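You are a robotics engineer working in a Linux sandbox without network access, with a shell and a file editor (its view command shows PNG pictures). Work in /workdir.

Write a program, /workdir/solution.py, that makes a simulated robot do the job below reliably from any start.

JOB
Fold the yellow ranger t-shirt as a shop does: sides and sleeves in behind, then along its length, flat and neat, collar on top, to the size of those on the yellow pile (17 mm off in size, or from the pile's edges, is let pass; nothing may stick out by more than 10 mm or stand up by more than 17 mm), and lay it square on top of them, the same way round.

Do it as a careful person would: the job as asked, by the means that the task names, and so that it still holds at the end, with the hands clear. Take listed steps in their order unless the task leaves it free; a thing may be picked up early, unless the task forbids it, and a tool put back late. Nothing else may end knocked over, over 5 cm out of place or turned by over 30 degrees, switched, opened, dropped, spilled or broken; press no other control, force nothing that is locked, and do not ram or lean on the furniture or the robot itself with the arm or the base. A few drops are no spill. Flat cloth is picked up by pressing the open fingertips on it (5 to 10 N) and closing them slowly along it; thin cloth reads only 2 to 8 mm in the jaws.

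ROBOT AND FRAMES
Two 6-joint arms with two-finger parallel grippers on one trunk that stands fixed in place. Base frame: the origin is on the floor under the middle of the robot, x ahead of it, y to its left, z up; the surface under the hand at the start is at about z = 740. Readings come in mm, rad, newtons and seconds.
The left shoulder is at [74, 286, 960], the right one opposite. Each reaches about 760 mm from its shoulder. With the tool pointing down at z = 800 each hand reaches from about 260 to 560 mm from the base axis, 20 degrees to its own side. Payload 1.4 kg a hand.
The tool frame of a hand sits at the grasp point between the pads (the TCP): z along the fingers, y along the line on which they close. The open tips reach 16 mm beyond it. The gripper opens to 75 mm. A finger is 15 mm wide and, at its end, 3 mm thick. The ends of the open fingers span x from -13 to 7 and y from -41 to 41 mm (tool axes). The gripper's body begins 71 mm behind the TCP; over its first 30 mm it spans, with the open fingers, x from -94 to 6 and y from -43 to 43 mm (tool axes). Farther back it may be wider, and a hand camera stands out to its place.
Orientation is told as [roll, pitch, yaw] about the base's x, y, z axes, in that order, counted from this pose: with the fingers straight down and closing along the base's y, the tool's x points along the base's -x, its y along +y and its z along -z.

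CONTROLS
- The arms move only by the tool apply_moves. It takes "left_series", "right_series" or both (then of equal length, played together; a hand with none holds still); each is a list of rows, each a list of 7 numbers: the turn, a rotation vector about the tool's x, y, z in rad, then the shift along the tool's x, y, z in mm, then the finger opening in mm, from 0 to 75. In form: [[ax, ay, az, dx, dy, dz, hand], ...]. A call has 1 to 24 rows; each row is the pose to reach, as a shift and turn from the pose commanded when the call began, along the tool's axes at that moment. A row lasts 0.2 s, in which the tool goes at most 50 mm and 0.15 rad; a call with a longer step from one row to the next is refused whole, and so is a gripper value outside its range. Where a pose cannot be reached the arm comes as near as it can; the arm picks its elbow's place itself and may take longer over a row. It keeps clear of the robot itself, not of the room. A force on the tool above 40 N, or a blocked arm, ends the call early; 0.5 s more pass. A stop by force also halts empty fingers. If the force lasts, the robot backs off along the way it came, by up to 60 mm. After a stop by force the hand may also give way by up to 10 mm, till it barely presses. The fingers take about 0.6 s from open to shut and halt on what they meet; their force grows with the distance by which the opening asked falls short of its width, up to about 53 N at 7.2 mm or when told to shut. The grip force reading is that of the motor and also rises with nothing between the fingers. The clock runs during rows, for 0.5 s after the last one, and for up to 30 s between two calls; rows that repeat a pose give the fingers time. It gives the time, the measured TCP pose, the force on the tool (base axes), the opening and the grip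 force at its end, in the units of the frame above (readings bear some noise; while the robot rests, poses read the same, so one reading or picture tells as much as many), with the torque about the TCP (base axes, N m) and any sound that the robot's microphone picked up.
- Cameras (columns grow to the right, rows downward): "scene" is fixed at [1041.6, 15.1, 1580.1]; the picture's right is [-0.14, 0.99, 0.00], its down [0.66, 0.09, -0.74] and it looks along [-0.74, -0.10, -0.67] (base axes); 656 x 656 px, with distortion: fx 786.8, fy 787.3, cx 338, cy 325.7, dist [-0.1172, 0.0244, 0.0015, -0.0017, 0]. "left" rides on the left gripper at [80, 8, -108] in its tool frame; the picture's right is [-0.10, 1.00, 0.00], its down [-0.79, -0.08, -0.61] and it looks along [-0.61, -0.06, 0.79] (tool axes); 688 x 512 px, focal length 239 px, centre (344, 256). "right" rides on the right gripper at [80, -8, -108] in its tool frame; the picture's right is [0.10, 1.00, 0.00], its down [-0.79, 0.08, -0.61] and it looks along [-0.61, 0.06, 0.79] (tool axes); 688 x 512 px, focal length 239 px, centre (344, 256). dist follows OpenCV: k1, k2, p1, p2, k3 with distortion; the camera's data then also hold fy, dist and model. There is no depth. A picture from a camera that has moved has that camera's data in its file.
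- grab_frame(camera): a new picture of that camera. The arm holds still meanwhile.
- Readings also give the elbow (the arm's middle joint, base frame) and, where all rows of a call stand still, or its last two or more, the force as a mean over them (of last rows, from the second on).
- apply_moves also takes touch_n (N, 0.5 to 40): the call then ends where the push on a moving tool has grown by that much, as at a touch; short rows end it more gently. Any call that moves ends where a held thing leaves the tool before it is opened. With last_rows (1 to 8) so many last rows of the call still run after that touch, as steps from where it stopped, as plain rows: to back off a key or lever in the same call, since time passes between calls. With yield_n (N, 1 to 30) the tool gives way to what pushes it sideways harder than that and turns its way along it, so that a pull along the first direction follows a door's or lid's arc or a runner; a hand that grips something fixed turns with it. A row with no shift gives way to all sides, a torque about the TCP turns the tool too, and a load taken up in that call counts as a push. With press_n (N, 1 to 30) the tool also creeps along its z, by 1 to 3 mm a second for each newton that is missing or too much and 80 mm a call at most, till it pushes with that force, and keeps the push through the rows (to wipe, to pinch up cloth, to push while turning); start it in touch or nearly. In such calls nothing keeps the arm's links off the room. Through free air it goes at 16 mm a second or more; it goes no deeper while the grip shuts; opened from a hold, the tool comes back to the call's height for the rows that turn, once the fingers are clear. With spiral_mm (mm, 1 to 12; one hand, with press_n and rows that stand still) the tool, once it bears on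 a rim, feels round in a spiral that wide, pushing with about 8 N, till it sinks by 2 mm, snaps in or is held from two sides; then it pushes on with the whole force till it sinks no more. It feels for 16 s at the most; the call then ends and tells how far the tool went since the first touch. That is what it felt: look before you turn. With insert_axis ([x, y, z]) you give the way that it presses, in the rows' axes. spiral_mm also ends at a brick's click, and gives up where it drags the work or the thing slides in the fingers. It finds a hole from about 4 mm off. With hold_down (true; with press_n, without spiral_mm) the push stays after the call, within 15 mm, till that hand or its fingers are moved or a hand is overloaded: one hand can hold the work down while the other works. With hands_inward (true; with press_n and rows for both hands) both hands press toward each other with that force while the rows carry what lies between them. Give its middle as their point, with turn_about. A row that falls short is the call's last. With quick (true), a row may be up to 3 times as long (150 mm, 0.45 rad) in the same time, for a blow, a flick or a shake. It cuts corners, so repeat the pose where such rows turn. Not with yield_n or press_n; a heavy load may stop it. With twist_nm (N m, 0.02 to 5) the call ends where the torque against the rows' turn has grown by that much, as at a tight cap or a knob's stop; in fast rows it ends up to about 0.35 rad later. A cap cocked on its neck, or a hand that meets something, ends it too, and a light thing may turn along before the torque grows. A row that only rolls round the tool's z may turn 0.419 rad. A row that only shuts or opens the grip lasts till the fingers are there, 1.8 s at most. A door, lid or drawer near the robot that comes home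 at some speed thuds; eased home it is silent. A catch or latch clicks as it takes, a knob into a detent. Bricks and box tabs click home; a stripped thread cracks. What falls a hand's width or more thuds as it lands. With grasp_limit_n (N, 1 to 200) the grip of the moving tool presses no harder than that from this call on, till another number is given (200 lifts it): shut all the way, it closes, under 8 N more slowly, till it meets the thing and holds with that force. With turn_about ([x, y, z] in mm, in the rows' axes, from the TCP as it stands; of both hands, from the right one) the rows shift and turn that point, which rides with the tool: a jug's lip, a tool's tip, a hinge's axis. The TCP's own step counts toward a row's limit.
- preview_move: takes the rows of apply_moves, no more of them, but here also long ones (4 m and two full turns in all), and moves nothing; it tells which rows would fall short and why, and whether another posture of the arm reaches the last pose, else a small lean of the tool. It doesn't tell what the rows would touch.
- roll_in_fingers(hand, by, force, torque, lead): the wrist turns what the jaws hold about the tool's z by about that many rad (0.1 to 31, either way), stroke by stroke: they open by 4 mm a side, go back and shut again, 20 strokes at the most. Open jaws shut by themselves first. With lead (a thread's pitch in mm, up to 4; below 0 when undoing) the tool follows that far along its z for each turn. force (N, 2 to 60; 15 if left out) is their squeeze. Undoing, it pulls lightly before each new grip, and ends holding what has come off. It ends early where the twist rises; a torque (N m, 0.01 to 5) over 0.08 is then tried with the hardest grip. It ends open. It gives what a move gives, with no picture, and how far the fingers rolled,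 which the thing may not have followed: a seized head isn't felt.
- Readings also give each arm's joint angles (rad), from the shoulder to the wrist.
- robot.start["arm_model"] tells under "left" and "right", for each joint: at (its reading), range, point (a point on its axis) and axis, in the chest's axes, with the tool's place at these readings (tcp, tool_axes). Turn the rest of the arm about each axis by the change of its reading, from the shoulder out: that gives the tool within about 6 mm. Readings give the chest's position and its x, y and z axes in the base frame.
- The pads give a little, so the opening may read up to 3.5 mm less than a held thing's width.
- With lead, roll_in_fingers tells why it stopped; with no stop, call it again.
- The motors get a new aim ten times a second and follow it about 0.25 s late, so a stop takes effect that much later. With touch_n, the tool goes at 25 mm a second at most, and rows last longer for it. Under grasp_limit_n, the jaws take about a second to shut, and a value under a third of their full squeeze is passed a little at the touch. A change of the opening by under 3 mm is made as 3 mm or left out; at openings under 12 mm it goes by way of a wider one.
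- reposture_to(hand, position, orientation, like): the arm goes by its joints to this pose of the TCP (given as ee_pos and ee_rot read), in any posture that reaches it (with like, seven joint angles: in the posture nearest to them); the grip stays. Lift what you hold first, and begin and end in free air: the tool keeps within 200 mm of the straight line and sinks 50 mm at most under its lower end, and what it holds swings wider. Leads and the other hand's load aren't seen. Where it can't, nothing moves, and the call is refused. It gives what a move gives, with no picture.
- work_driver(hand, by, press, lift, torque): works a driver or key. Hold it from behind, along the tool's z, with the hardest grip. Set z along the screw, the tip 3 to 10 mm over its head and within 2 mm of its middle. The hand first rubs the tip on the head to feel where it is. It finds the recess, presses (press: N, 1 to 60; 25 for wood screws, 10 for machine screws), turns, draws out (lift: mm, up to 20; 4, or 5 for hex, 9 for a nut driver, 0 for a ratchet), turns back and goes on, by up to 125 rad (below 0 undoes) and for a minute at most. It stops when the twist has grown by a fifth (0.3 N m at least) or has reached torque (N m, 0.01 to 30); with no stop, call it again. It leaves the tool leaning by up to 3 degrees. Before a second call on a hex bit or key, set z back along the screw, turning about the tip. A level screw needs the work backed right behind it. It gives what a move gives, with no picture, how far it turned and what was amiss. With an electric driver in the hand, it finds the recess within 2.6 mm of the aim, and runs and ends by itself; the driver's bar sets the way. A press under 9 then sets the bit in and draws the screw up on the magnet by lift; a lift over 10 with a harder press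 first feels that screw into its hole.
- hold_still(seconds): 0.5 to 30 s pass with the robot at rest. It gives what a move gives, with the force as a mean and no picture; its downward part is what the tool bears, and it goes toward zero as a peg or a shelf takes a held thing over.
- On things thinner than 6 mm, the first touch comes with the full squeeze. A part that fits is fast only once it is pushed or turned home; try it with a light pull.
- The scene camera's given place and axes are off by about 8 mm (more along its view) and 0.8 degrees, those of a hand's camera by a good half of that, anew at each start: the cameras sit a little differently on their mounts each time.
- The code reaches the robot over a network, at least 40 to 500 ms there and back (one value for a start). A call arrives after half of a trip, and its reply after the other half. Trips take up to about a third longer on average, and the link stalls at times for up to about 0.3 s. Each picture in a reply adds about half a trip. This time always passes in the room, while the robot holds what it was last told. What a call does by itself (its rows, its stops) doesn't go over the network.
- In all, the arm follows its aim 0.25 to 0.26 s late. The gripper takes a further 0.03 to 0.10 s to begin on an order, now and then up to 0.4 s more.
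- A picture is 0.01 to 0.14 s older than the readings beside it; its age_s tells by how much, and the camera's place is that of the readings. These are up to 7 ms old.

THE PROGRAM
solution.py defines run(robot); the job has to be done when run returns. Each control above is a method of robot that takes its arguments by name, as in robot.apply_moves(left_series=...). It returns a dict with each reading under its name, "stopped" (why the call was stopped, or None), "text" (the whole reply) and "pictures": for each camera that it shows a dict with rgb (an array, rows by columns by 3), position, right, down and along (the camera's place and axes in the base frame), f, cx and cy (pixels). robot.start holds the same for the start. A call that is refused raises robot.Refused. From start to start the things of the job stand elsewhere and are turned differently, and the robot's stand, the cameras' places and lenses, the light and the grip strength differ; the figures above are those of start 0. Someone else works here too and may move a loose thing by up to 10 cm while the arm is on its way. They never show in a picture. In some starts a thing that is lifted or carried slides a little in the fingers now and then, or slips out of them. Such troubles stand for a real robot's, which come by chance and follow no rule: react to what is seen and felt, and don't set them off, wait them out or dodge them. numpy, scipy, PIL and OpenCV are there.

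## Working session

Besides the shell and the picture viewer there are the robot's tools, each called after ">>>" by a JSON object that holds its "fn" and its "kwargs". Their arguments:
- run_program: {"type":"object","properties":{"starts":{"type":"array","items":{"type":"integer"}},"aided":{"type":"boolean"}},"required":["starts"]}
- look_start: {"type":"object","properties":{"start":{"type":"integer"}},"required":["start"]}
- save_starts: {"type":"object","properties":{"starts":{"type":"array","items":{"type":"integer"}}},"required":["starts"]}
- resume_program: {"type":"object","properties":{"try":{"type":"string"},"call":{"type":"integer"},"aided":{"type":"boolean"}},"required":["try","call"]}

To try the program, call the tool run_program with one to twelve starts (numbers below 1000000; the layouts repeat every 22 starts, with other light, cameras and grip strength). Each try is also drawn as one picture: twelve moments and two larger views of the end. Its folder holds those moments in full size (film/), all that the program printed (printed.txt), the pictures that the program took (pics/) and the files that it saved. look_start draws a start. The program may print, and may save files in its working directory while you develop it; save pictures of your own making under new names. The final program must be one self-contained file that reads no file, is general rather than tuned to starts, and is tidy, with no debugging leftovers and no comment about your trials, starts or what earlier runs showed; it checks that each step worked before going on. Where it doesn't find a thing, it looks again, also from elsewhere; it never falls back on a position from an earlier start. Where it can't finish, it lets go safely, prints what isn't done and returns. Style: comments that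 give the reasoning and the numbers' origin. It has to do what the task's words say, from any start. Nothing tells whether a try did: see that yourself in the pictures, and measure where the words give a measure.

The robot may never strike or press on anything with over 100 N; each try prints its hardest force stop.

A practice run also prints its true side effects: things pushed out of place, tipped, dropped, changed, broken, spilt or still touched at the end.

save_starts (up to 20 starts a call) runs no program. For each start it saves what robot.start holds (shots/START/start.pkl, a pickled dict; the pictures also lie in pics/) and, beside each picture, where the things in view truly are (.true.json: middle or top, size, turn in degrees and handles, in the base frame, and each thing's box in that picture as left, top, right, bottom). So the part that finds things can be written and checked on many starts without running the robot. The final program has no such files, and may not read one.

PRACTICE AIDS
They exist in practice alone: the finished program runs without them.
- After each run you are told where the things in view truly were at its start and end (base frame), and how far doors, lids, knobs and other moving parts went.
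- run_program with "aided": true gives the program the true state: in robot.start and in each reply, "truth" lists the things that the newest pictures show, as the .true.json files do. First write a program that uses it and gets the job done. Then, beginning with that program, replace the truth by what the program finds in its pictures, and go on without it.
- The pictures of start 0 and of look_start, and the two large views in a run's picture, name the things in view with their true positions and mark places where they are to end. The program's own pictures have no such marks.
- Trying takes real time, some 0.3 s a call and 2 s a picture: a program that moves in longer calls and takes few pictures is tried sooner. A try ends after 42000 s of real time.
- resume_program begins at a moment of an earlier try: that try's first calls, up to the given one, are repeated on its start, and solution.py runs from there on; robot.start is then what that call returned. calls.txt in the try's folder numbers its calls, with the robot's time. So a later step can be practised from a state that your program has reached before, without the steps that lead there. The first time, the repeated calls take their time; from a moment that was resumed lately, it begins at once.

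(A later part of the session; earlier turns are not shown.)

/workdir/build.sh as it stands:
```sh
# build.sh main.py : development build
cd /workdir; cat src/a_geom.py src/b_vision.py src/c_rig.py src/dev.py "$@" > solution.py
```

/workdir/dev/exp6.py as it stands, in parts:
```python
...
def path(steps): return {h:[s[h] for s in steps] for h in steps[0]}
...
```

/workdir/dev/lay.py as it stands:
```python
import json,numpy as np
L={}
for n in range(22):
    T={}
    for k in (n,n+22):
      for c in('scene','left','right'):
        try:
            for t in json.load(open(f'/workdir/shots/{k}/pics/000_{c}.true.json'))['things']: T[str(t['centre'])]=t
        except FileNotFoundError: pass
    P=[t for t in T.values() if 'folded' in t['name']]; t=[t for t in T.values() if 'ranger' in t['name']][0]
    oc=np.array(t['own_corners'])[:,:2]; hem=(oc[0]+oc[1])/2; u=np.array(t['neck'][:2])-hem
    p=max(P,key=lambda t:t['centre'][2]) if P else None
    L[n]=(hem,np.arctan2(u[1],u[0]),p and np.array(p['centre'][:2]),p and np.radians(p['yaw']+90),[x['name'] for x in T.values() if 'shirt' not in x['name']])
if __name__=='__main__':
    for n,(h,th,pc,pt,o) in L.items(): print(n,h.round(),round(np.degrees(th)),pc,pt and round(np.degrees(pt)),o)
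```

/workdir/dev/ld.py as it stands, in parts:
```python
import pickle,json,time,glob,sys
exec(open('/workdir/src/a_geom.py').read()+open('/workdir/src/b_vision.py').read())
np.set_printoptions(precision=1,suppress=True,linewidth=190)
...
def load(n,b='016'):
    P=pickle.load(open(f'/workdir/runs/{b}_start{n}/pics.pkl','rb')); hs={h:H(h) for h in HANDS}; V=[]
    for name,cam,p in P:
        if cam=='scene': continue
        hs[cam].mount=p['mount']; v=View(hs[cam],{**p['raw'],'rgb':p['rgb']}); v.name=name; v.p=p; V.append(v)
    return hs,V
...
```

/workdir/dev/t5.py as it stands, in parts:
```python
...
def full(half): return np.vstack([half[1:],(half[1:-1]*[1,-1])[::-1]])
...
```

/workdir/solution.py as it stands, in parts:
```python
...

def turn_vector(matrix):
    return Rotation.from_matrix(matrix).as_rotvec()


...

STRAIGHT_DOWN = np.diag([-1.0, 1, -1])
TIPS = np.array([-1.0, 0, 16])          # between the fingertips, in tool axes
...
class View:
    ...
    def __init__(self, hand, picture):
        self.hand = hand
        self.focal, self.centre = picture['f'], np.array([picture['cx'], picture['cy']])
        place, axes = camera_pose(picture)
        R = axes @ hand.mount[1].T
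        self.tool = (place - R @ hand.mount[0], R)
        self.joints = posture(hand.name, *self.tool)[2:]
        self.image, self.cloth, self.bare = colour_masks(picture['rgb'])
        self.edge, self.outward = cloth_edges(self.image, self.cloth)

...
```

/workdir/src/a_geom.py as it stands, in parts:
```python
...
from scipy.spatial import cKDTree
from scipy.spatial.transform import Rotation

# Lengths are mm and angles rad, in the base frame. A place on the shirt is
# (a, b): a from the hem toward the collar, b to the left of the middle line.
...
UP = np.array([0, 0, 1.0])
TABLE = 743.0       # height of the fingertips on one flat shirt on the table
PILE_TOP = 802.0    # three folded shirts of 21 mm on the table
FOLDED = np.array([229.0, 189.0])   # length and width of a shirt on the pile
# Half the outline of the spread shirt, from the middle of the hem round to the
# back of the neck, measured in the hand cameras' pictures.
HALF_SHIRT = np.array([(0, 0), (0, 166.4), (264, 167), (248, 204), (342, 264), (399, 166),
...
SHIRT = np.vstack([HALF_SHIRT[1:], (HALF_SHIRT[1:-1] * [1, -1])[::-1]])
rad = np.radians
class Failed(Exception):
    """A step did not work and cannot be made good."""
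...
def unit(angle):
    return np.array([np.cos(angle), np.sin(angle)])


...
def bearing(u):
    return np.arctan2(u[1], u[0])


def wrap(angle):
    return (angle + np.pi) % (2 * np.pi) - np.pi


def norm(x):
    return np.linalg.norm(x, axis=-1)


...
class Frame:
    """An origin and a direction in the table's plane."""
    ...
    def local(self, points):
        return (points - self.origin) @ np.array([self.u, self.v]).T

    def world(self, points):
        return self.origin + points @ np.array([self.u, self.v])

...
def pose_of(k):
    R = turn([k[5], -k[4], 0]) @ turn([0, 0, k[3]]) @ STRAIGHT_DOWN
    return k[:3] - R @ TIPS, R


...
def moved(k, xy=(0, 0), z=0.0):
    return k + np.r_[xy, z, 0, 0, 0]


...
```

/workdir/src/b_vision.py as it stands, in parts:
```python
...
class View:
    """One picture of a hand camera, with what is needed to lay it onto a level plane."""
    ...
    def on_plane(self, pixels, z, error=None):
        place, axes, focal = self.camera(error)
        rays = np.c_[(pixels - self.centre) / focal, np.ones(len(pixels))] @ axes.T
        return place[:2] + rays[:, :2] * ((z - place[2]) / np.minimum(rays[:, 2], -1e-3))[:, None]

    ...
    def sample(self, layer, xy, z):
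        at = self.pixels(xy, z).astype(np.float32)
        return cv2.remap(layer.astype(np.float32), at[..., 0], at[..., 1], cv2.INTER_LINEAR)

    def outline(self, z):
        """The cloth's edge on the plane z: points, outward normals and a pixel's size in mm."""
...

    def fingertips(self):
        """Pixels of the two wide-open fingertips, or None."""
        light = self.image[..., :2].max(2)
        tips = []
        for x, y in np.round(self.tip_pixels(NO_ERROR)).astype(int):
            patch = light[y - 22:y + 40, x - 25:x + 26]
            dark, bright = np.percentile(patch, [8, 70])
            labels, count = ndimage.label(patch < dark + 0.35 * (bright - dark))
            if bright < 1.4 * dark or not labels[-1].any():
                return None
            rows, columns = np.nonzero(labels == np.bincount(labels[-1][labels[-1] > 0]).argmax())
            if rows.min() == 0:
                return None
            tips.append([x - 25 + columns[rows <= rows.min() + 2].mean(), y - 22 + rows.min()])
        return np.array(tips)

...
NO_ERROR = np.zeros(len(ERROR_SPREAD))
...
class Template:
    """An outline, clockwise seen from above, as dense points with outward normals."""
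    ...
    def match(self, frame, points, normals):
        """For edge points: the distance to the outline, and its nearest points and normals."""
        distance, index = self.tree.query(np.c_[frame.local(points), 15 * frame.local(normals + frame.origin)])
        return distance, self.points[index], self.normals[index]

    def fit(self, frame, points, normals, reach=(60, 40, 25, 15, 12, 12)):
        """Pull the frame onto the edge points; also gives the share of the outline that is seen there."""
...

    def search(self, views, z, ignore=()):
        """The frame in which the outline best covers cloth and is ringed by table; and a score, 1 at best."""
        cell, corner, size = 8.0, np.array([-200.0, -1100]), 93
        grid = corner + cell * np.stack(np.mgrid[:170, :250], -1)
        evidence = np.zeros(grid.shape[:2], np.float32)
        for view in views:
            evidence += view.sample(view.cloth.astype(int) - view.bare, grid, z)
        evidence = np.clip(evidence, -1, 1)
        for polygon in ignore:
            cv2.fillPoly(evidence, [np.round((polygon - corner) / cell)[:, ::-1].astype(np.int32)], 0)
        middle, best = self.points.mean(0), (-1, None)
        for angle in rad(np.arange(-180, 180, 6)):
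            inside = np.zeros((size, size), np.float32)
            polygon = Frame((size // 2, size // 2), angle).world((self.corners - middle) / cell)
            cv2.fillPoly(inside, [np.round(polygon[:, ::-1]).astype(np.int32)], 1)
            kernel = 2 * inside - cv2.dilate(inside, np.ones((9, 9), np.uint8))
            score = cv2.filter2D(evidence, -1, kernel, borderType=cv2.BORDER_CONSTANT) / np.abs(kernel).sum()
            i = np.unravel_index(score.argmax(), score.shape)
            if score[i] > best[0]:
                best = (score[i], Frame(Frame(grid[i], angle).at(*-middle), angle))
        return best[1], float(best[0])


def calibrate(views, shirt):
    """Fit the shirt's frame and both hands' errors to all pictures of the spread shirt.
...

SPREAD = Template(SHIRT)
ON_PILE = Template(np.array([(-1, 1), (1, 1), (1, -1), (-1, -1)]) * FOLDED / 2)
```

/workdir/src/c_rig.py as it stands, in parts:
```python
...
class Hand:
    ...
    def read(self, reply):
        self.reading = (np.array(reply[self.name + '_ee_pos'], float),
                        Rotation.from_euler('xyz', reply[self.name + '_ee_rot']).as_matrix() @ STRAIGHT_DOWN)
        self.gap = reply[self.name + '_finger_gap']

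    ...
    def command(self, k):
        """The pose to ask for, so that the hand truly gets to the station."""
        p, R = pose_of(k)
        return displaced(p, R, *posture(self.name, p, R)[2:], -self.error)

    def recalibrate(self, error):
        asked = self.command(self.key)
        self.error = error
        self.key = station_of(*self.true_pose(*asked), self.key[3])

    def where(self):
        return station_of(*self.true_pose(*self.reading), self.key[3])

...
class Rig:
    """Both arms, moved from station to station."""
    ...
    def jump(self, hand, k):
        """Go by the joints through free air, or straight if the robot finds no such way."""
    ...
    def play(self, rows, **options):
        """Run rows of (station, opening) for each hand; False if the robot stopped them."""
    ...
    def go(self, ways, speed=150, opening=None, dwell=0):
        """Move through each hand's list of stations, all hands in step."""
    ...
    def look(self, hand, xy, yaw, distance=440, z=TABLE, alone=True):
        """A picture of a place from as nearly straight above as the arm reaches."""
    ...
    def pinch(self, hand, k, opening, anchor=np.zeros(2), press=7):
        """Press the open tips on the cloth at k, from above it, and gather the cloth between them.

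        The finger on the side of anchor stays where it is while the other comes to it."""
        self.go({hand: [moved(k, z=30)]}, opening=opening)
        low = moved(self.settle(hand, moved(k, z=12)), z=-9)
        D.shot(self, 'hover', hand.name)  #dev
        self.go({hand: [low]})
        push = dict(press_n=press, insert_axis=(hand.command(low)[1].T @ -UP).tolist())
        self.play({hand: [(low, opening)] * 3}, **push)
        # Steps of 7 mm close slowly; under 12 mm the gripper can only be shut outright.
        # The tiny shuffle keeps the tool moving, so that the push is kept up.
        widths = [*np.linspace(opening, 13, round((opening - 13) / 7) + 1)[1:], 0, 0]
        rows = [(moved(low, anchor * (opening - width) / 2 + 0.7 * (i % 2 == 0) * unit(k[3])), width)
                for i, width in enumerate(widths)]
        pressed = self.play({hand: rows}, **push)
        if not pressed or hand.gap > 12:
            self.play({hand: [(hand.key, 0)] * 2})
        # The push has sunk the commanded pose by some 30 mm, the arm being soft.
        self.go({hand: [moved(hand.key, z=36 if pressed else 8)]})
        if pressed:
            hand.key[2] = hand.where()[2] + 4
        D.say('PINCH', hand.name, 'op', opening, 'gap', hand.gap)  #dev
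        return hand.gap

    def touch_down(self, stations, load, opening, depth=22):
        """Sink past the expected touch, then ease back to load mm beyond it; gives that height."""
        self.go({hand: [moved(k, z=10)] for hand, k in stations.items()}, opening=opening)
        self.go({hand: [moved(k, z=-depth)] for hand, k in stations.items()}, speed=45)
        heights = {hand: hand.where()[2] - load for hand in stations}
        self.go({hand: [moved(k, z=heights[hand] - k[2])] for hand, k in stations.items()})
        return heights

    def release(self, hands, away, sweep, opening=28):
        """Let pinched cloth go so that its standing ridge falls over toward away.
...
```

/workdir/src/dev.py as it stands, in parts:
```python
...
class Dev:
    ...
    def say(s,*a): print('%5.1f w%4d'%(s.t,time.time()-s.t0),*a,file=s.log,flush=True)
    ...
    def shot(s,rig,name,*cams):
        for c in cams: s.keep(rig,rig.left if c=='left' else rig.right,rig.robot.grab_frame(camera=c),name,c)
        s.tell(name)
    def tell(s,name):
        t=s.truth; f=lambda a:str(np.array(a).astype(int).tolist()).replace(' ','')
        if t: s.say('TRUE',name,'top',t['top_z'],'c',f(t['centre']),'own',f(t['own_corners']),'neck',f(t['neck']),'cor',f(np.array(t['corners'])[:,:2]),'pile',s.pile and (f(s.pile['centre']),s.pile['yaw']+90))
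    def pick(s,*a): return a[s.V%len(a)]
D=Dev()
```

View /workdir/dev/m.png

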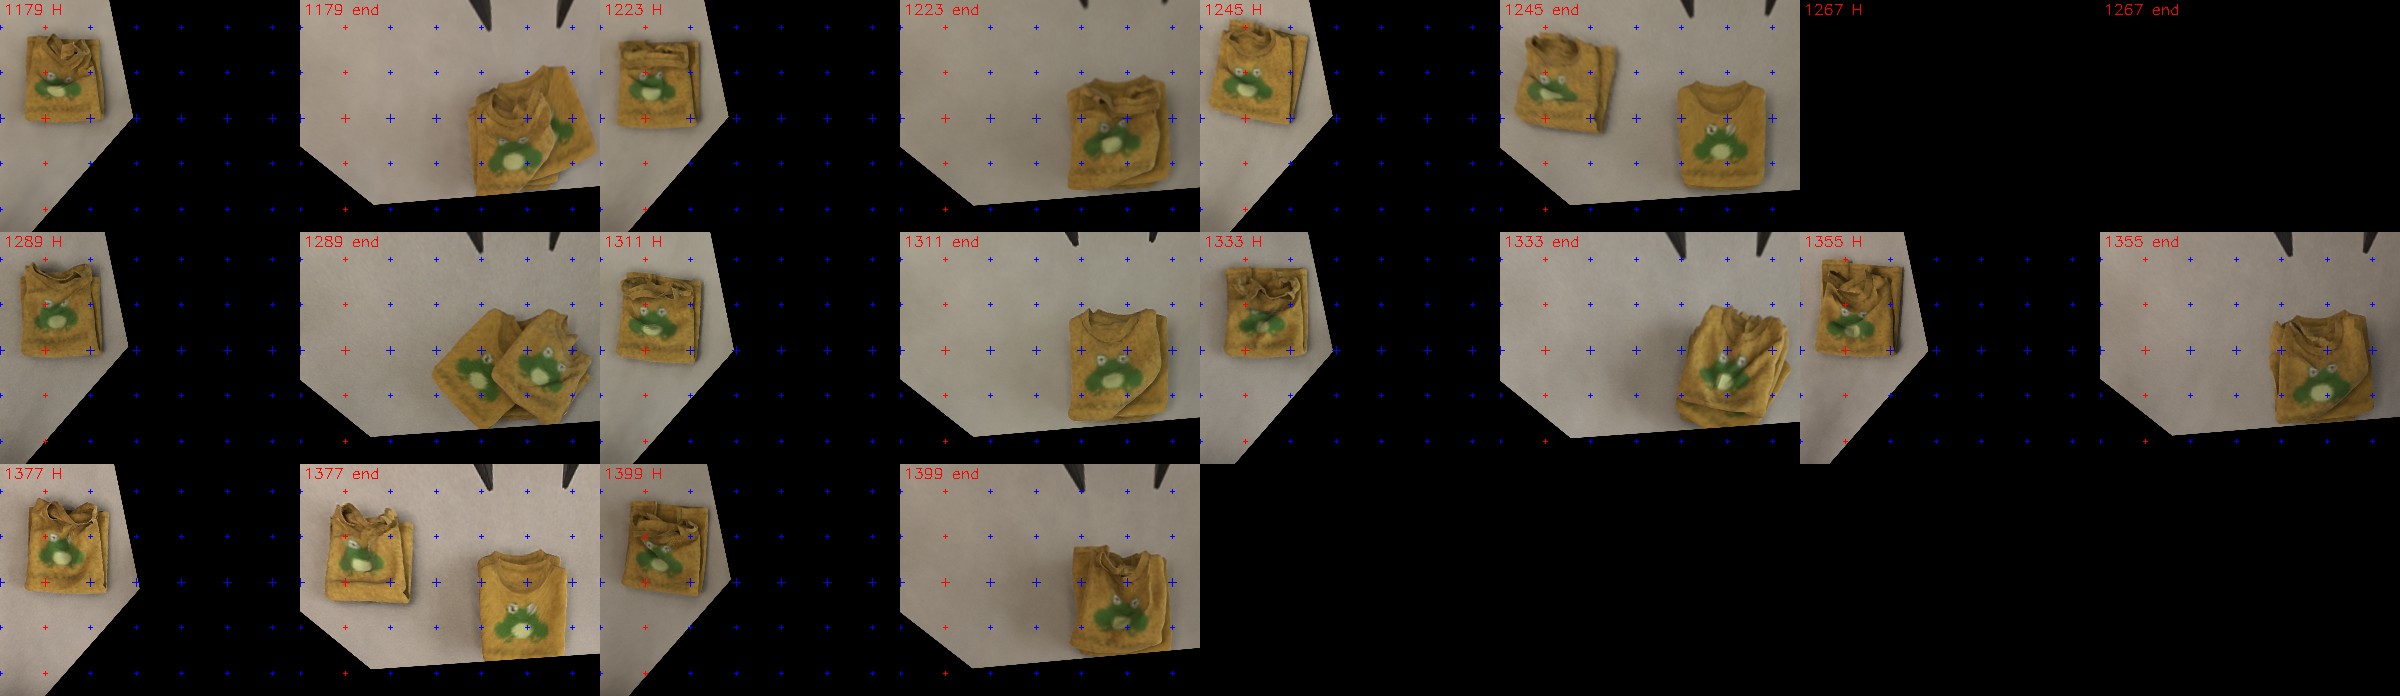

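```bash
cd /workdir; python3 - <<'EOF'
import re
p='src/c_rig.py'; s=open(p).read()
s=s.replace("""        push = dict(press_n=press, insert_axis=(hand.command(low)[1].T @ -UP).tolist())
""","""        # A leaning hand skids along its lean as the soft joints give, so it pushes against that.
        axis = np.r_[-0.7 * k[4:], -1]
        push = dict(press_n=press, insert_axis=(hand.command(low)[1].T @ axis / norm(axis)).tolist())
""")
s=s.replace("""        self.go({hand: [moved(hand.key, z=36 if pressed else 8)]})
        if pressed:
            hand.key[2] = hand.where()[2] + 4
""","""        self.go({hand: [moved(hand.key, -36 * axis[:2], 36) if pressed else moved(hand.key, z=8)]})
        if pressed:
            hand.key[:3] += (hand.key[2] - hand.where()[2] - 4) * axis
""")
open(p,'w').write(s)
p='src/b_vision.py'; s=open(p).read()
s=s.replace('''    def fingertips(self):''','''    def edge_beyond(self, xy, outward, z, reach=30):
        """How far the cloth's edge lies from a point in the direction outward, or None."""
        points, normals, _ = self.outline(z)
        ahead, aside = Frame(xy, bearing(outward)).local(points).T
        near = (abs(ahead) < reach) & (abs(aside) < 7) & (normals @ outward > 0.3)
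        return float(np.median(ahead[near])) if near.sum() >= 4 else None

    def print_middle(self, xy, z):
        """The middle of the green print within a folded shirt's reach of a point, or None."""
        grid = xy + 2.0 * np.stack(np.mgrid[-70:71, -70:71], -1)
        green = self.sample(self.cloth & (self.image[..., 1] > 1.1 * self.image[..., 0]), grid, z) > 0.5
        return grid[green].mean(0) if green.sum() > 150 else None

    def fingertips(self):''')
s=s.replace('''SPREAD = Template(SHIRT)''','''class Oblong(Frame):
    """A roughly oblong outline. The frame sits in the middle of its rear edge."""

    def __init__(self, points, normals, angle):
        # Four times the normals' direction is the same on all four sides.
        angle += np.angle(np.exp(4j * (np.arctan2(normals[:, 1], normals[:, 0]) - angle)).sum()) / 4
        for _ in range(3):
            frame = Frame((0, 0), angle)
            q, n = frame.local(points), frame.local(normals)
            sides = [q[n @ facing > 0.8] for facing in ((-1, 0), (1, 0), (0, 1), (0, -1))]
            if min(map(len, sides)) < 15:
                raise Failed('the cloth does not show four edges')
            slopes = [theilslopes(*side[::max(1, len(side) // 60)].T[::-1])[0] for side in sides[2:]]
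            angle += np.mean(slopes)
        rear, front, left, right = (np.median(side[:, i // 2]) for i, side in enumerate(sides))
        super().__init__(frame.at(rear, (left + right) / 2), frame.angle)
        self.length, self.width = front - rear, left - right
        self.points, self.normals = self.local(points), n
        self.middle = self.at(self.length / 2, 0)

    def side_at(self, a, side):
        """Where the left (side 1) or the right (side -1) edge runs at a."""
        near = (abs(self.points[:, 0] - a) < 30) & (side * self.normals[:, 1] > 0.7)
        return np.median(self.points[near, 1]) if near.sum() > 4 else side * self.width / 2

    def __repr__(self): return Frame.__repr__(self) + ' %.0f x %.0f' % (self.length, self.width)  #dev


SPREAD = Template(SHIRT)''')
open(p,'w').write(s)
p='src/a_geom.py'; s=open(p).read()
s=s.replace("from scipy.spatial.transform import Rotation\n","from scipy.spatial.transform import Rotation\nfrom scipy.stats import theilslopes\n")
open(p,'w').write(s)
EOF
cat > src/d_job.py <<'EOF'
# ----------------------------------------------------------------------- job

class Job:
    def __init__(self, robot):
        self.rig = Rig(robot)
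        self.first_views = [View(hand, robot.start['pictures'][hand.name]) for hand in self.rig.hands]
        self.pile = None

    # ---- finding things

    def find_shirt(self):
        """Find the spread shirt, and calibrate both hands on it."""
        rig = self.rig
        guess = SPREAD.search(self.first_views, TABLE)[0].at(220, 0)
        for spot in (np.clip(guess, (380, -200), (540, 200)), (450, 0), (450, 200), (450, -200)):
            for hand in rig.hands:
                hand.recalibrate(NO_ERROR)
            views = [rig.look(hand, np.array(spot, float), rad(-75 * hand.side)) for hand in rig.hands]
            shirt, score = SPREAD.search(views, TABLE)
            D.say('search', shirt, score)  #dev
            if score < 0.5:
                continue
            shirt = calibrate(views, shirt)
            # Views from several sides and heights tell the joints' offsets apart.
            for hand in rig.hands[::-1]:
                for a, b, yaw, distance in ((200, 0, 45, 440), (60, 120, 10, 270), (320, 150, -60, 270)):
                    views.append(rig.look(hand, shirt.at(a, b * hand.side), rad(yaw * hand.side), distance))
            shirt = calibrate(views, shirt)
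            outlines = [view.outline(TABLE)[:2] for view in views]
            seen = SPREAD.fit(shirt, *map(np.vstack, zip(*outlines)), reach=())[1]
            # A view that disagrees means that the shirt was moved meanwhile.
            agree = min(SPREAD.agreement(shirt, *outline) for outline in outlines)
            D.say('shirt', shirt, 'seen', seen, 'agree', agree)  #dev
            if seen > 0.85 and agree > 0.6:
                self.shirt, self.views = shirt, views
                return
        raise Failed('the spread shirt was not found')

    def find_pile(self, taken):
        """Find the pile and the way its collars point; taken outlines other cloth."""
        views, z = self.first_views + self.views, PILE_TOP - 12
        spot = self.pile.middle if self.pile else ON_PILE.search(views, z, [taken])[0].origin
        for spot, yaw in ((spot, 0), (spot, -50), ((400, -450), 50), ((400, -650), 0)):
            view = self.rig.look(self.rig.right, np.array(spot, float), rad(yaw), 380, z)
            rough, score = ON_PILE.search([view], z, [taken])
            if score > 0.5 and norm(rough.origin - spot) > 40:
                view = self.rig.look(self.rig.right, rough.origin, rad(yaw), 380, z)
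                rough, score = ON_PILE.search([view], z, [taken])
            frog = view.print_middle(rough.origin, PILE_TOP)
            D.say('pile search', rough, score, frog)  #dev
            if score < 0.6 or frog is None:
                continue
            points, normals, _ = view.outline(z)
            near = (abs(rough.local(points)) < 150).all(1)
            # The print lies 30 mm from the middle, away from the collar.
            pile = Oblong(points[near], normals[near], rough.angle)
            pile = Oblong(points[near], normals[near], bearing(pile.middle - frog))
            D.say('pile', pile, pile.local(frog).round())  #dev
            if (abs([pile.length, pile.width] - FOLDED) < 30).all():
                self.pile = pile
                return
        raise Failed('the pile was not found')

    def cloth_seen(self, xy, z, yaw, reach):
        """Edge points and normals of the shirt round a place, from a new picture."""
        view = self.rig.look(self.rig.right, xy, yaw, 440, z)
        points, normals, _ = view.outline(z)
        off_pile = np.ones(len(points), bool)
        for height in (TABLE, (TABLE + PILE_TOP) / 2, PILE_TOP):
            q = self.pile.local(view.on_plane(view.edge, height)) - [FOLDED[0] / 2, 0]
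            off_pile &= (abs(q) > FOLDED / 2 + 15).any(1)
        keep = off_pile & (norm(points - xy) < reach)
        return points[keep], normals[keep]

    # ---- folding

    def fold_line(self, side):
        """Stations for the two hands on the fold line of one side of the spread shirt."""
        rig, shirt = self.rig, self.shirt
        hem_hand, collar_hand = (rig.right, rig.left)[::side]
        a = np.clip(40 + 245 - shirt.at(40, side * FOLD_LINE)[0], 40, 65)
        near = shirt.at(a, side * FOLD_LINE)
        # Close to the trunk, the hand leans back to keep its camera off the robot.
        lean = -shirt.u * rad(20) * np.clip((280 - near[0]) / 60, 0, 1)
        return {hem_hand: hem_hand.station(near, TABLE, shirt.angle, lean, level=True),
                collar_hand: collar_hand.station(shirt.at(380, side * FOLD_LINE), TABLE, shirt.angle, level=True)}

    def pinch_up(self, hand, k, opening, anchor=np.zeros(2), least=2.4):
        """Pinch, and try again wider and harder while too little is in the jaws."""
        for more in range(3):
            if self.rig.pinch(hand, k, opening + 6 * more, anchor, press=7 + 1.5 * more) >= least:
                return
            self.rig.play({hand: [(hand.key, opening)] * 2})
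        raise Failed('the %s hand got no hold of the cloth' % hand.name)

    def turn_over(self):
        """Pick the shirt up along one fold line and lay it down on its face: that side ends behind."""
        rig, shirt = self.rig, self.shirt
        worst = {side: min(0, *(hand.slack(k) for hand, k in self.fold_line(side).items())) for side in (1, -1)}
        self.side = side = max(worst, key=worst.get)
        grips = self.fold_line(side)
        self.hem_hand, self.collar_hand = hem_hand, collar_hand = grips
        D.say('side', side, worst)  #dev
        for hand, k in grips.items():
            rig.jump(hand, hand.station(k[:2], TABLE + 60, k[3], k[4:]))
        for hand, k in grips.items():
            self.pinch_up(hand, k, 46)
        a_hem, a_collar = (shirt.local(k[:2])[0] for k in grips.values())
        half, middle = (a_collar - a_hem) / 2, (grips[hem_hand][:2] + grips[collar_hand][:2]) / 2
        # The shirt is laid across the table, where both hands reach all of it.
        pile_edge = max(self.pile.at(a, FOLDED[1] / 2)[1] for a in (0, FOLDED[0]))
        self.work_y = max(0, pile_edge + 272)
        angle = rad(80) * side
        laid = Frame(np.array([490, self.work_y + 5]) - 215 * unit(angle), angle)
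        back, inward = side * laid.v, -side * shirt.v
        end = laid.at(a_hem + half, 0) - back * (FOLD_LINE - 23)
        hang = end + 380 * back

        def both(steps):
            ways = {hem_hand: [], collar_hand: []}
            for xy, share, height in steps:
                yaw = shirt.angle + share * (angle - shirt.angle)
                for hand, end_a in ((hem_hand, -half), (collar_hand, half)):
                    lean = grips[hand][4:] * (1 - share)**2 * (hand is hem_hand)
                    ways[hand].append(hand.station(xy + end_a * unit(yaw), TABLE + height, yaw, lean))
            return ways

        rig.go(both([(middle + 10 * inward, 0, 50), (middle + 40 * inward, 0.15, 180),
                     ((middle + hang) / 2 + 25 * inward, 0.55, 310), (hang, 1, 365)]), speed=170, dwell=2)
        D.say('held', hem_hand.gap, collar_hand.gap)  #dev
        rig.go(both([(hang + (end + 15 * back - hang) * s, 1, 10 + 310 * (1 - s)) for s in (.1, .25, .5, .75, 1)]
                    + [(end, 1, 3)]))
        rig.release(rig.hands, -back, sweep=12)
        self.shirt = laid

    def fold_second_side(self):
        """Fold the near side and its sleeve over the back, to the width of the pile's shirts."""
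        rig, side = self.rig, self.side
        points, normals = self.cloth_seen(self.shirt.at(215, 70 * side), TABLE + 2, self.shirt.angle - side * np.pi / 2, 360)
        D.name('S')  #dev
        open_half = side * self.shirt.local(points)[:, 1] > -45
        shirt, seen = SPREAD.fit(self.shirt, points[open_half], normals[open_half])
        q, n = shirt.local(points) * [1, side], shirt.local(normals + shirt.origin) * [1, side]
        first = [-np.median(q[(abs(q[:, 0] - a) < 50) & (n[:, 1] < -0.7) & (q[:, 1] < 0), 1]) for a in (70, 340)]
        sleeve = q[(abs(q[:, 0] - 340) < 60) & (q[:, 1] < 300)]
        tip = sleeve[sleeve[:, 1] > sleeve[:, 1].max() - 4].mean(0)
        D.say('after S', shirt, 'seen', seen, 'first', np.round(first), 'tip', tip.round())  #dev
        if seen < 0.3 or tip[1] < 215 or not all(75 < b < 120 for b in first):
            raise Failed('the shirt did not come to lie flat on its face')
        out = side * shirt.v
        folds = np.clip(FOLDED[1] - np.array(first) + [6, 10], 90, 114)
        edges = {self.hem_hand: shirt.at(35, side * 166), self.collar_hand: shirt.at(tip[0] - 10, side * (tip[1] - 8))}
        held = {}
        for hand, edge in edges.items():
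            rig.jump(hand, hand.station(edge - 10 * out, TABLE + 60, shirt.angle))
        for hand, edge in edges.items():
            offset = rig.view(hand).edge_beyond(edge, out, TABLE)
            D.say('edge', hand.name, offset)  #dev
            # No more than 30 mm of the edge go into the jaws: so short a piece springs flat again.
            held[hand] = edge + ((offset or 0) - 30) * out
            self.pinch_up(hand, hand.station(held[hand] + 20 * out, TABLE, shirt.angle, level=True), 40, -out)
        ways = {}
        for (hand, xy), fold, rest in zip(held.items(), folds, (4, 9)):
            a, b = shirt.local(xy) * [1, side]
            radius = b - fold
            ways[hand] = [hand.station(shirt.at(a, side * (fold + radius * np.cos(np.pi * s) + 4 * s)),
                                       TABLE + rest * s + (0.6 * radius + 8) * np.sin(np.pi * s), shirt.angle)
                          for s in np.linspace(0.2, 1, 8)]
        rig.go(ways, speed=120)
        rig.release(rig.hands, -out, sweep=22)
        self.shirt = shirt

    def measure_strip(self, expected):
        strip = Oblong(*self.cloth_seen(expected.at(215, 0), TABLE + 5, wrap(2 * expected.angle + np.pi) / 2 * (abs(expected.u[1]) > .7) + rad(-80) * (abs(expected.u[1]) <= .7), 300), expected.angle)
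        D.say('strip', strip, [(round(strip.side_at(a, 1)), round(strip.side_at(a, -1))) for a in (40, 215, 380)])  #dev
        return strip

    def swing_round(self):
        """Slide the strip round under two fingertips, till the collar points at the robot."""
        rig, side = self.rig, self.side
        strip = self.measure_strip(self.shirt)
        D.name('B')  #dev
        angle = rad(186) * side
        goal = np.array([460, max(-35 * side, self.work_y - 22 if self.work_y else -35)])

        def ends(s, heights):
            now = Frame(strip.at(215, 0) * (1 - s) + goal * s, strip.angle + (angle - strip.angle) * s)
            stretch = 4 * min(4 * s, 1)
            collar, hem = self.collar_hand, self.hem_hand
            return {collar: collar.station(now.at(160 + stretch, 0), heights[collar], now.angle - side * np.pi,
                                           (0, -side * rad(15) * s)),
                    hem: hem.station(now.at(-180 - stretch, 0), heights[hem],
                                     strip.angle - side * np.pi / 2 + (angle - strip.angle) * 0.7 * s)}

        stations = ends(0, {self.collar_hand: TABLE + 6, self.hem_hand: TABLE + 2})
        for hand, k in stations.items():
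            rig.jump(hand, moved(k, z=60))
        heights = rig.touch_down(stations, load=10, opening=13)
        steps = [ends(s, heights) for s in np.linspace(0.1, 1, 10)]
        rig.go({hand: [step[hand] for step in steps] for hand in rig.hands}, speed=120)
        rig.go({hand: [hand.station(hand.key[:2], hand.key[2] + 70, hand.key[3], hand.key[4:])] for hand in rig.hands})
        angle -= rad(10) * side
        self.shirt = Frame(goal - 215 * unit(angle), angle)

    def fold_in_half(self):
        """Take the shoulders and lay them over onto the hem."""
        rig = self.rig
        strip = self.measure_strip(self.shirt)
        D.name('R')  #dev
        ahead = wrap(strip.angle - np.pi)
        grabbed, inset, height, rest, sweep = D.pick((28, 18, 60, 14, 25), (22, 18, 60, 14, 25), (34, 18, 60, 14, 30), (28, 26, 45, 10, 25), (28, 18, 80, 18, 15))
        opening = grabbed + 12
        across = {hand: strip.side_at(385, -hand.side) + inset * hand.side for hand in rig.hands}

        def station(hand, a, z, level=False, wider=0):
            # The hands stand side by side only if they lean apart.
            return hand.station(strip.at(a, across[hand] - wider * hand.side), z, ahead - hand.side * np.pi / 2,
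                                hand.side * strip.v * rad(33), level)

        held = {}
        for hand in rig.hands:
            rig.jump(hand, station(hand, 425, TABLE + 60, wider=20))
        for hand in rig.hands:
            offset = rig.view(hand).edge_beyond(strip.at(430, across[hand]), strip.u, TABLE + 2)
            D.say('edge', hand.name, offset)  #dev
            held[hand] = 430 + (offset or 0) - grabbed
        for hand in rig.hands:
            self.pinch_up(hand, station(hand, held[hand] + opening / 2, TABLE + 1, level=True), opening, -strip.u)
        D.shot(rig, 'heldH', 'left')  #dev
        ways = {}
        for hand, a in held.items():
            end = 434 - a
            ways[hand] = [station(hand, a, TABLE + z, wider=3) for a, z in (
                (a - 10, 0.6 * height), (a - 60, height), (215, height), (end + 70, height),
                (end + 15, 0.5 * height + 8), (end, rest))]
        rig.go(ways, speed=120)
        rig.release(rig.hands, -strip.u, sweep=sweep, opening=30)
        self.shirt = Frame(strip.at(220, 0), ahead)

    def measure_packet(self):
        packet = Oblong(*self.cloth_seen(self.shirt.at(110, 0), TABLE + 10, rad(-60), 220), self.shirt.angle)
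        D.say('packet', packet)  #dev
        return packet

    # ---- onto the pile

    def lay_on_pile(self):
        rig, hand = self.rig, self.rig.right
        self.find_pile(self.shirt.world(np.array([(-20, 120), (260, 120), (260, -120), (-20, -120)])))
        packet, pile = self.measure_packet(), self.pile
        D.name('H')  #dev
        mode, depth, lift = D.pick(('kite', 45, 0), ('trail', 45, 60), ('nose', 40, 0), ('kite', 60, 0), ('trail', 60, 100), ('kite', 45, 0))
        D.say('MODE', mode, depth, lift)
        inward = 0 if mode == 'nose' else rad(40)
        corner = np.array([0, 0 if mode == 'nose' else packet.side_at(30, -1)]) + (mode != 'nose') * 5 * unit(inward)
        grip = corner + depth * unit(inward)
        lean = rad(45)

        def jaws(xy, z, heading, opening, lean=lean):
            """The lower fingertip at xy, z."""
            w = unit(heading + inward)
            return hand.station(xy + np.cos(lean) * w * opening / 2, z + np.sin(lean) * opening / 2,
                                heading + inward - np.pi / 2, w * lean)

        start = packet.world(corner - 24 * unit(inward))
        rig.jump(hand, jaws(start, TABLE + 60, packet.angle, 60))
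        z = rig.touch_down({hand: jaws(start, TABLE, packet.angle, 60)}, load=3, opening=60)[hand] - np.sin(lean) * 30
        p0 = packet.world(grip)
        rig.go({hand: [jaws(p0, z, packet.angle, 60)]}, speed=80)
        D.shot(rig, 'under', 'right')
        rig.play({hand: [(jaws(p0, z + (60 - width) * 0.1, packet.angle, width), width) for width in (50, 40, 30, 18, 0, 0)]})
        D.say('PINCH right T op 60 gap', hand.gap)
        # where the grip has to end
        slack = (pile.length + 12 - packet.length) / 2
        p1 = pile.world(grip + [slack, 0])
        tail = np.array([packet.length / 2, 0]) - grip
        off, f, pth = bearing(tail), packet.angle, pile.angle
        span = 2 * norm(tail) + depth - 10
        K = lambda xy, z, heading, l=lean: jaws(xy, z, heading, 0, l)
        if mode != 'trail':
            w, d = unit(f + off), unit(pth + off)
            top = PILE_TOP + span + 15
            over = p1 + d * (span - 20)
            rig.go({hand: [K(p0 + 5 * w, TABLE + 60, f, rad(40)), K(p0 + 45 * w, TABLE + 170, f, rad(20)), K(p0 + 110 * w, TABLE + span + 10, f, 0), K(p0 + 110 * w, top, f, 0)]
                    + [K((p0 + 110 * w) * (1 - s) + over * s, top, f + (pth - f) * s, 0) for s in (.25, .5, .75, 1)]}, speed=170, dwell=2)
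            D.shot(rig, 'over', 'right', 'scene')
            rig.go({hand: [K(over + (p1 + 15 * d - over) * s, PILE_TOP + (span - 15) * (1 - s) + 25 * s, pth, lean * s) for s in (.05, .25, .5)]}, speed=120)
            D.shot(rig, 'mid', 'scene')
            rig.go({hand: [K(over + (p1 + 15 * d - over) * s, PILE_TOP + (span - 15) * (1 - s) + 25 * s, pth, lean * s) for s in (.75, 1)] + [K(p1, PILE_TOP + 12, pth)]}, speed=120)
        else:
            ell = 175
            at = lambda Q, hd, z: K(Q - unit(hd + off) * ell, z, hd)
            Q0, Q1 = p0 + unit(f + off) * ell, p1 + unit(pth + off) * ell
            Qb = Q1 + unit(pth + off) * 25
            h1 = bearing(Q0 - Qb) - off
            Qa = Qb + unit((h1 + pth) / 2 + off) * 200
            h1, h2 = bearing(Q0 - Qa) - off, bearing(Qa - Qb) - off
            high = PILE_TOP + lift
            rig.go({hand: [at(Q0, f, TABLE + 25)] + [at(Q0, f + (h1 - f) * s, TABLE + 25 + 30 * s) for s in (.25, .5, .75, 1)]
                    + [at((Q0 + Qa) / 2, h1, high), at(Qa, h1, high)] + [at(Qa, h1 + (h2 - h1) * s, high) for s in (.5, 1)] + [at(Qa + (Qb - Qa) * .3, h2, high)]}, speed=120)
            D.shot(rig, 'over', 'right', 'scene')
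            rig.go({hand: [at(Qa + (Qb - Qa) * .6, h2, high), at(Qb, h2, PILE_TOP + 45)] + [at(Qb, h2 + (pth - h2) * s, PILE_TOP + 40) for s in (.25, .5, .75, 1)] + [at(Q1, pth, PILE_TOP + 12)]}, speed=120)
        D.shot(rig, 'down', 'right')
        k, w = hand.key, unit(pth + inward)
        c = pose_of(k)[1][:, 1]
        c = c * np.sign(c[2])
        wide = moved(k, 14 * c[:2], 14 * c[2])
        rig.play({hand: [(moved(k, 6 * c[:2], 6 * c[2]), 22), (wide, 38), (wide, 38)]})
        rig.go({hand: [moved(wide, -w * d, z) for d, z in ((20, 0), (depth + 10, 3), (depth + 28, 10), (depth + 30, 50), (depth + 15, 100))]}, speed=120)
        rig.look(hand, pile.middle, rad(-30), 350, PILE_TOP)
        D.name('end')
        rig.look(hand, pile.middle, rad(60), 300, PILE_TOP)
        D.name('end2')


FOLD_LINE = 100


def run(robot):
    D.V = D.start // 22
    try:
        job = Job(robot)
        job.find_shirt()
        job.find_pile(job.shirt.world((SHIRT - [220, 0]) * 1.1 + [220, 0]))
        job.turn_over()
        job.fold_second_side()
        job.swing_round()
        job.fold_in_half()
        job.lay_on_pile()
    except Exception as e:
        D.say(traceback.format_exc()); print('EXC', str(e)[:80])
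EOF
python3 - <<'EOF'
p='/workdir/src/b_vision.py'; s=open(p).read()
s=s.replace('''    def search(self, views''','''    def agreement(self, frame, points, normals):
        """The share of the edge points near the outline that lie right on it."""
        distance = self.match(frame, points, normals)[0]
        return float(np.sum(distance < 10) / max(np.sum(distance < 40), 30))

    def search(self, views''')
open(p,'w').write(s)
p='/workdir/src/dev.py'; s=open(p).read()
s=s.replace("    def tell(s,name):","    def name(s,name):\n        s.pics[-1]=(name,)+s.pics[-1][1:]; pickle.dump(s.pics,open('pics.pkl','wb')); s.tell(name)\n    def tell(s,name):")
open(p,'w').write(s)
EOF
cat dev/vis.py | head -30; python3 -c "
import pickle
st=pickle.load(open('/workdir/shots/0/start.pkl','rb')); print(st.keys()); print({k:(v if k!='rgb' else v.shape) for k,v in st['pictures']['left'].items()})"
```

```text
import numpy as np, cv2
from scipy import ndimage as ndi
from scipy.spatial import cKDTree
from kin import *
HALF=np.array([(0,0),(0,166.4),(265,165.5),(247,201),(346,254),(408,140),(438,63),(449,53),(441,42),(436,22),(434,0)],float)
OUT=np.vstack([HALF[1:],(HALF[1:-1]*[1,-1])[::-1]])
def densify(poly,step=1.0):
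    P=[];N=[]
    for a,b in zip(poly,np.roll(poly,-1,0)):
        L=np.linalg.norm(b-a); n=max(1,int(L/step)); t=(np.arange(n)+.5)/n; d=(b-a)/L
        P.append(a+t[:,None]*(b-a)); N.append(np.tile([-d[1],d[0]],(n,1)))
    return np.vstack(P),np.vstack(N)
def masks(rgb):
    im=cv2.GaussianBlur(rgb.astype(np.float32),(0,0),0.8)+2
    r,g,b=im[...,0],im[...,1],im[...,2]
    sat=1-b/g; hue=g/r
    cloth=(sat>0.38)&(hue>0.66)&(g>30)
    return im,sat,cloth
def edges(rgb):
    im,sat,cloth=masks(rgb)
    cloth=cv2.morphologyEx(cloth.astype(np.uint8),cv2.MORPH_OPEN,np.ones((3,3),np.uint8))
    cs,_=cv2.findContours(cloth,cv2.RETR_EXTERNAL,cv2.CHAIN_APPROX_NONE)
    out=[];nn=[]
    ch=im[...,1]-im[...,2]
    for c in cs:
        if cv2.contourArea(c)<300: continue
        c=c[:,0].astype(float); s=ndi.gaussian_filter1d(c,2,axis=0,mode='wrap'); t=np.roll(s,-2,0)-np.roll(s,2,0); t/=np.linalg.norm(t,axis=1)[:,None]+1e-9
        n=np.c_[-t[:,1],t[:,0]]
        k=np.arange(-4,4.1,.5); q=s[:,None]+k[None,:,None]*n[:,None]
        ok=((q>1)&(q<np.array(rgb.shape[1::-1])-2)).all((1,2))
dict_keys(['stopped', 'text', 't', 'left_ee_pos', 'left_ee_rot', 'left_wrist_force', 'left_torque', 'left_finger_gap', 'left_gripper_force', 'left_joint angles', 'left_elbow', 'right_ee_pos', 'right_ee_rot', 'right_wrist_force', 'right_torque', 'right_finger_gap', 'right_gripper_force', 'right_joint angles', 'right_elbow', 'chest position', 'chest axes', 'pictures', 'arm_model'])
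{'position': array([ 187. ,   58.1, 1062.1]), 'right': array([0.1032, 0.9944, 0.0225]), 'down': array([ 0.7892, -0.0956,  0.6067]), 'along': array([ 0.6055, -0.0448, -0.7947]), 'f': 239.0, 'cx': 344.0, 'cy': 256.0, 'age_s': 0.041, 'rgb': (512, 688, 3)}
```

```bash
cd /workdir; python3 - <<'EOF'
p='/workdir/src/d_job.py'; s=open(p).read()
s=s.replace("wrap(2 * expected.angle + np.pi) / 2 * (abs(expected.u[1]) > .7) + rad(-80) * (abs(expected.u[1]) <= .7), 300)","(expected.angle - rad(30)) % np.pi - rad(60), 300)")
s=s.replace("TABLE + 10, rad(-60), 220)","TABLE + 10, rad(30), 220)")
open(p,'w').write(s)
EOF
cat > dev/fake.py <<'EOF'
import sys,pickle,json,os,inspect,numpy as np,cv2,time
sys.path.insert(0,'/workdir/dev')
from lay import L
from scipy.spatial.transform import Rotation
# dry run: an ideal arm, cloth drawn where the program expects it
class Fake:
    class Refused(Exception): pass
    def __init__(s,M,n):
        s.M=M; s.start=pickle.load(open(f'/workdir/shots/{n}/start.pkl','rb')); s.lay=L[n]; s.r=dict(s.start); s.R0=M['STRAIGHT_DOWN']
        s.P={h:(np.array(s.r[h+'_ee_pos']),Rotation.from_euler('xyz',s.r[h+'_ee_rot']).as_matrix()@s.R0) for h in('left','right')}; s.mount={}
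        for h,(p,R) in s.P.items(): c,A=M['camera_pose'](s.start['pictures'][h]); s.mount[h]=(R.T@(c-p),R.T@A)
    def out(s):
        for h,(p,R) in s.P.items(): s.r[h+'_ee_pos']=(p+[0,0,max(0,743-(p+R@s.M['TIPS'])[2])]).tolist(); s.r[h+'_ee_rot']=Rotation.from_matrix(R@s.R0).as_euler('xyz').tolist()
        return dict(s.r)
    def reposture_to(s,hand,position,orientation,like): s.P[hand]=(np.array(position),Rotation.from_euler('xyz',orientation).as_matrix()@s.R0); s.r['t']+=1.5; s.r[hand+'_joint angles']=like; return s.out()
    def apply_moves(s,**kw):
        for h in('left','right'):
            rows=kw.get(h+'_series')
            if rows:
                a=np.array([[0]*7]+rows); assert len(rows)<=24; T=s.M['turn']
                assert np.linalg.norm(np.diff(a[:,3:6],axis=0),axis=1).max()<=50,'step'
                w=max(np.linalg.norm(s.M['turn_vector'](T(x[:3]).T@T(y[:3]))) for x,y in zip(a,a[1:])); assert w<=0.15,('turn',w)
                p,R=s.P[h]; s.P[h]=(p+R@a[-1,3:6],R@T(a[-1,:3])); n=len(rows); s.r[h+'_finger_gap']=max(4,rows[-1][6])
                if 'insert_axis' in kw and n==3: s.P[h]=(s.P[h][0]+30*R@kw['insert_axis'],s.P[h][1])
        s.r['t']+=n*.2+.8; return s.out()
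    def hold_still(s,seconds): return s.out()
    def grab_frame(s,camera):
        M=s.M; F=M['Frame']
        if camera=='scene': return {'pictures':{'scene':s.start['pictures']['scene']}}
        st=inspect.stack(); names=[f.function for f in st]; job=[f.frame.f_locals['self'] for f in st if type(f.frame.f_locals.get('self')).__name__=='Job'][0]
        p,R=s.P[camera]; c=p+R@s.mount[camera][0]; A=R@s.mount[camera][1]
        v,u=np.mgrid[:512:2,:688:2]; ray=np.stack([(u-344)/239,(v-256)/239,np.ones(u.shape)],-1)@A.T; im=np.full((256,344,3),(150,140,130),np.uint8)
        def draw(poly,z,col):
            xy=c[:2]+ray[...,:2]*((z-c[2])/np.minimum(ray[...,2],-1e-3))[...,None]; m=np.zeros((2400,2400),np.uint8); cv2.fillPoly(m,[np.round(poly+1200).astype(np.int32)],1)
            im[cv2.remap(m,(xy[...,0]+1200).astype(np.float32),(xy[...,1]+1200).astype(np.float32),cv2.INTER_NEAREST)>0]=col
        box=lambda a0,a1,w:np.array([(a0,w),(a1,w),(a1,-w),(a0,-w)],float); Y=(170,130,40); S=M['SHIRT']; placed=getattr(job,'placed',False)
        if 'fold_second_side' in names: sh=job.shirt.world(np.c_[S[:,0],np.maximum(S[:,1]*job.side,-96)*job.side])
        elif 'swing_round' in names or 'fold_in_half' in names: sh=job.shirt.world(box(0,432,94))
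        elif 'lay_on_pile' in names: sh=job.shirt.world(box(0,215,94))
        else: sh=F(s.lay[0],s.lay[1]).world(S)
        if not placed: draw(sh,743,Y)
        pile=F(s.lay[2],s.lay[3]) if s.lay[2] is not None else F((512,-476),0)
        for z in (750,765,780,792): draw(pile.world(box(-113,102,90)),z,Y)
        draw(pile.world(box(-60,0,40)),802,(50,110,45))
        return {'pictures':{camera:dict(rgb=cv2.resize(im,(688,512)),position=c,right=A[:,0],down=A[:,1],along=A[:,2],f=239.,cx=344.5,cy=256.5)}}
if __name__=='__main__':
    for n in sys.argv[1:]:
        d=f'/tmp/dry_start{n}'; os.makedirs(d,exist_ok=True); os.chdir(d); M={}; exec(open('/workdir/solution.py').read(),M)
        M['pickle']=type('P',(),{'dump':staticmethod(lambda *a:0)}); f=Fake(M,int(n)%22); M['run'](f)
        print('--',n,'t',round(f.r['t']),[l.strip()[12:] for l in open('log.txt') if 'PATH' in l or 'UNR' in l or 'side -' in l])
EOF
bash build.sh src/d_job.py; time python3 dev/fake.py 2200; grep -v '|' /tmp/dry_start2200/log.txt
```

```text
-- 2200 t 163 ['ATH slack left -0.13', 'ATH slack right -0.09', 'PATH slack left -0.17', 'PATH slack right -0.16', 'PATH slack left -0.06', 'PATH slack right -0.04']
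  6.0 w   0 search (200,-108 6.0) 0.9441272020339966
 16.5 w   1 shirt (199,-104 4.7) seen 1.0 agree 0.9866131191432396
 19.5 w   1 pile search (352,-580 -30.0) 0.8183608651161194 [ 326.79042904 -570.84653465]
 19.5 w   1 pile (252,-528 -30.2) 220 x 182 [86.  0.]
 19.5 w   1 side 1 {1: 0, -1: 0}
 30.3 w   1 PINCH right op 46 gap 4
 38.1 w   1 PINCH left op 46 gap 4
 43.3 w   1 held 4 4
 47.9 w   1 PATH slack left -0.13
 47.9 w   1 PATH slack right -0.09
 55.3 w   1 after S (451,-207 80.0) seen 0.5154462242562929 first [95. 97.] tip [356. 238.]
 58.3 w   1 edge right 0.3117618903465822
 66.1 w   1 PINCH right op 40 gap 4
 66.1 w   2 edge left 22.190878660981248
 73.9 w   2 PINCH left op 40 gap 4
 84.5 w   2 strip (449,-206 80.0) 427 x 187 [(93, -93), (93, -93), (93, -94)]
100.9 w   2 strip (670,-51 176.0) 427 x 187 [(94, -94), (94, -94), (94, -93)]
103.9 w   2 edge left -2.236400597677292
103.9 w   2 edge right -1.8899059391033974
111.7 w   2 PINCH left op 40 gap 4
119.5 w   2 PINCH right op 40 gap 4
123.7 w   2 PATH slack left -0.17
123.7 w   2 PATH slack right -0.16
125.5 w   2 PATH slack left -0.06
125.5 w   2 PATH slack right -0.04
131.1 w   2 pile search (352,-580 -30.0) 0.8279315829277039 [ 326.92462312 -570.8358459 ]
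131.1 w   2 pile (253,-528 -30.0) 219 x 182 [86.  0.]
132.6 w   2 packet (446,-39 -4.1) 210 x 184
132.6 w   2 MODE trail 60 100
141.9 w   2 PINCH right T op 60 gap 4
real	0m3.814s
user	0m4.201s
sys	0m0.343s
```

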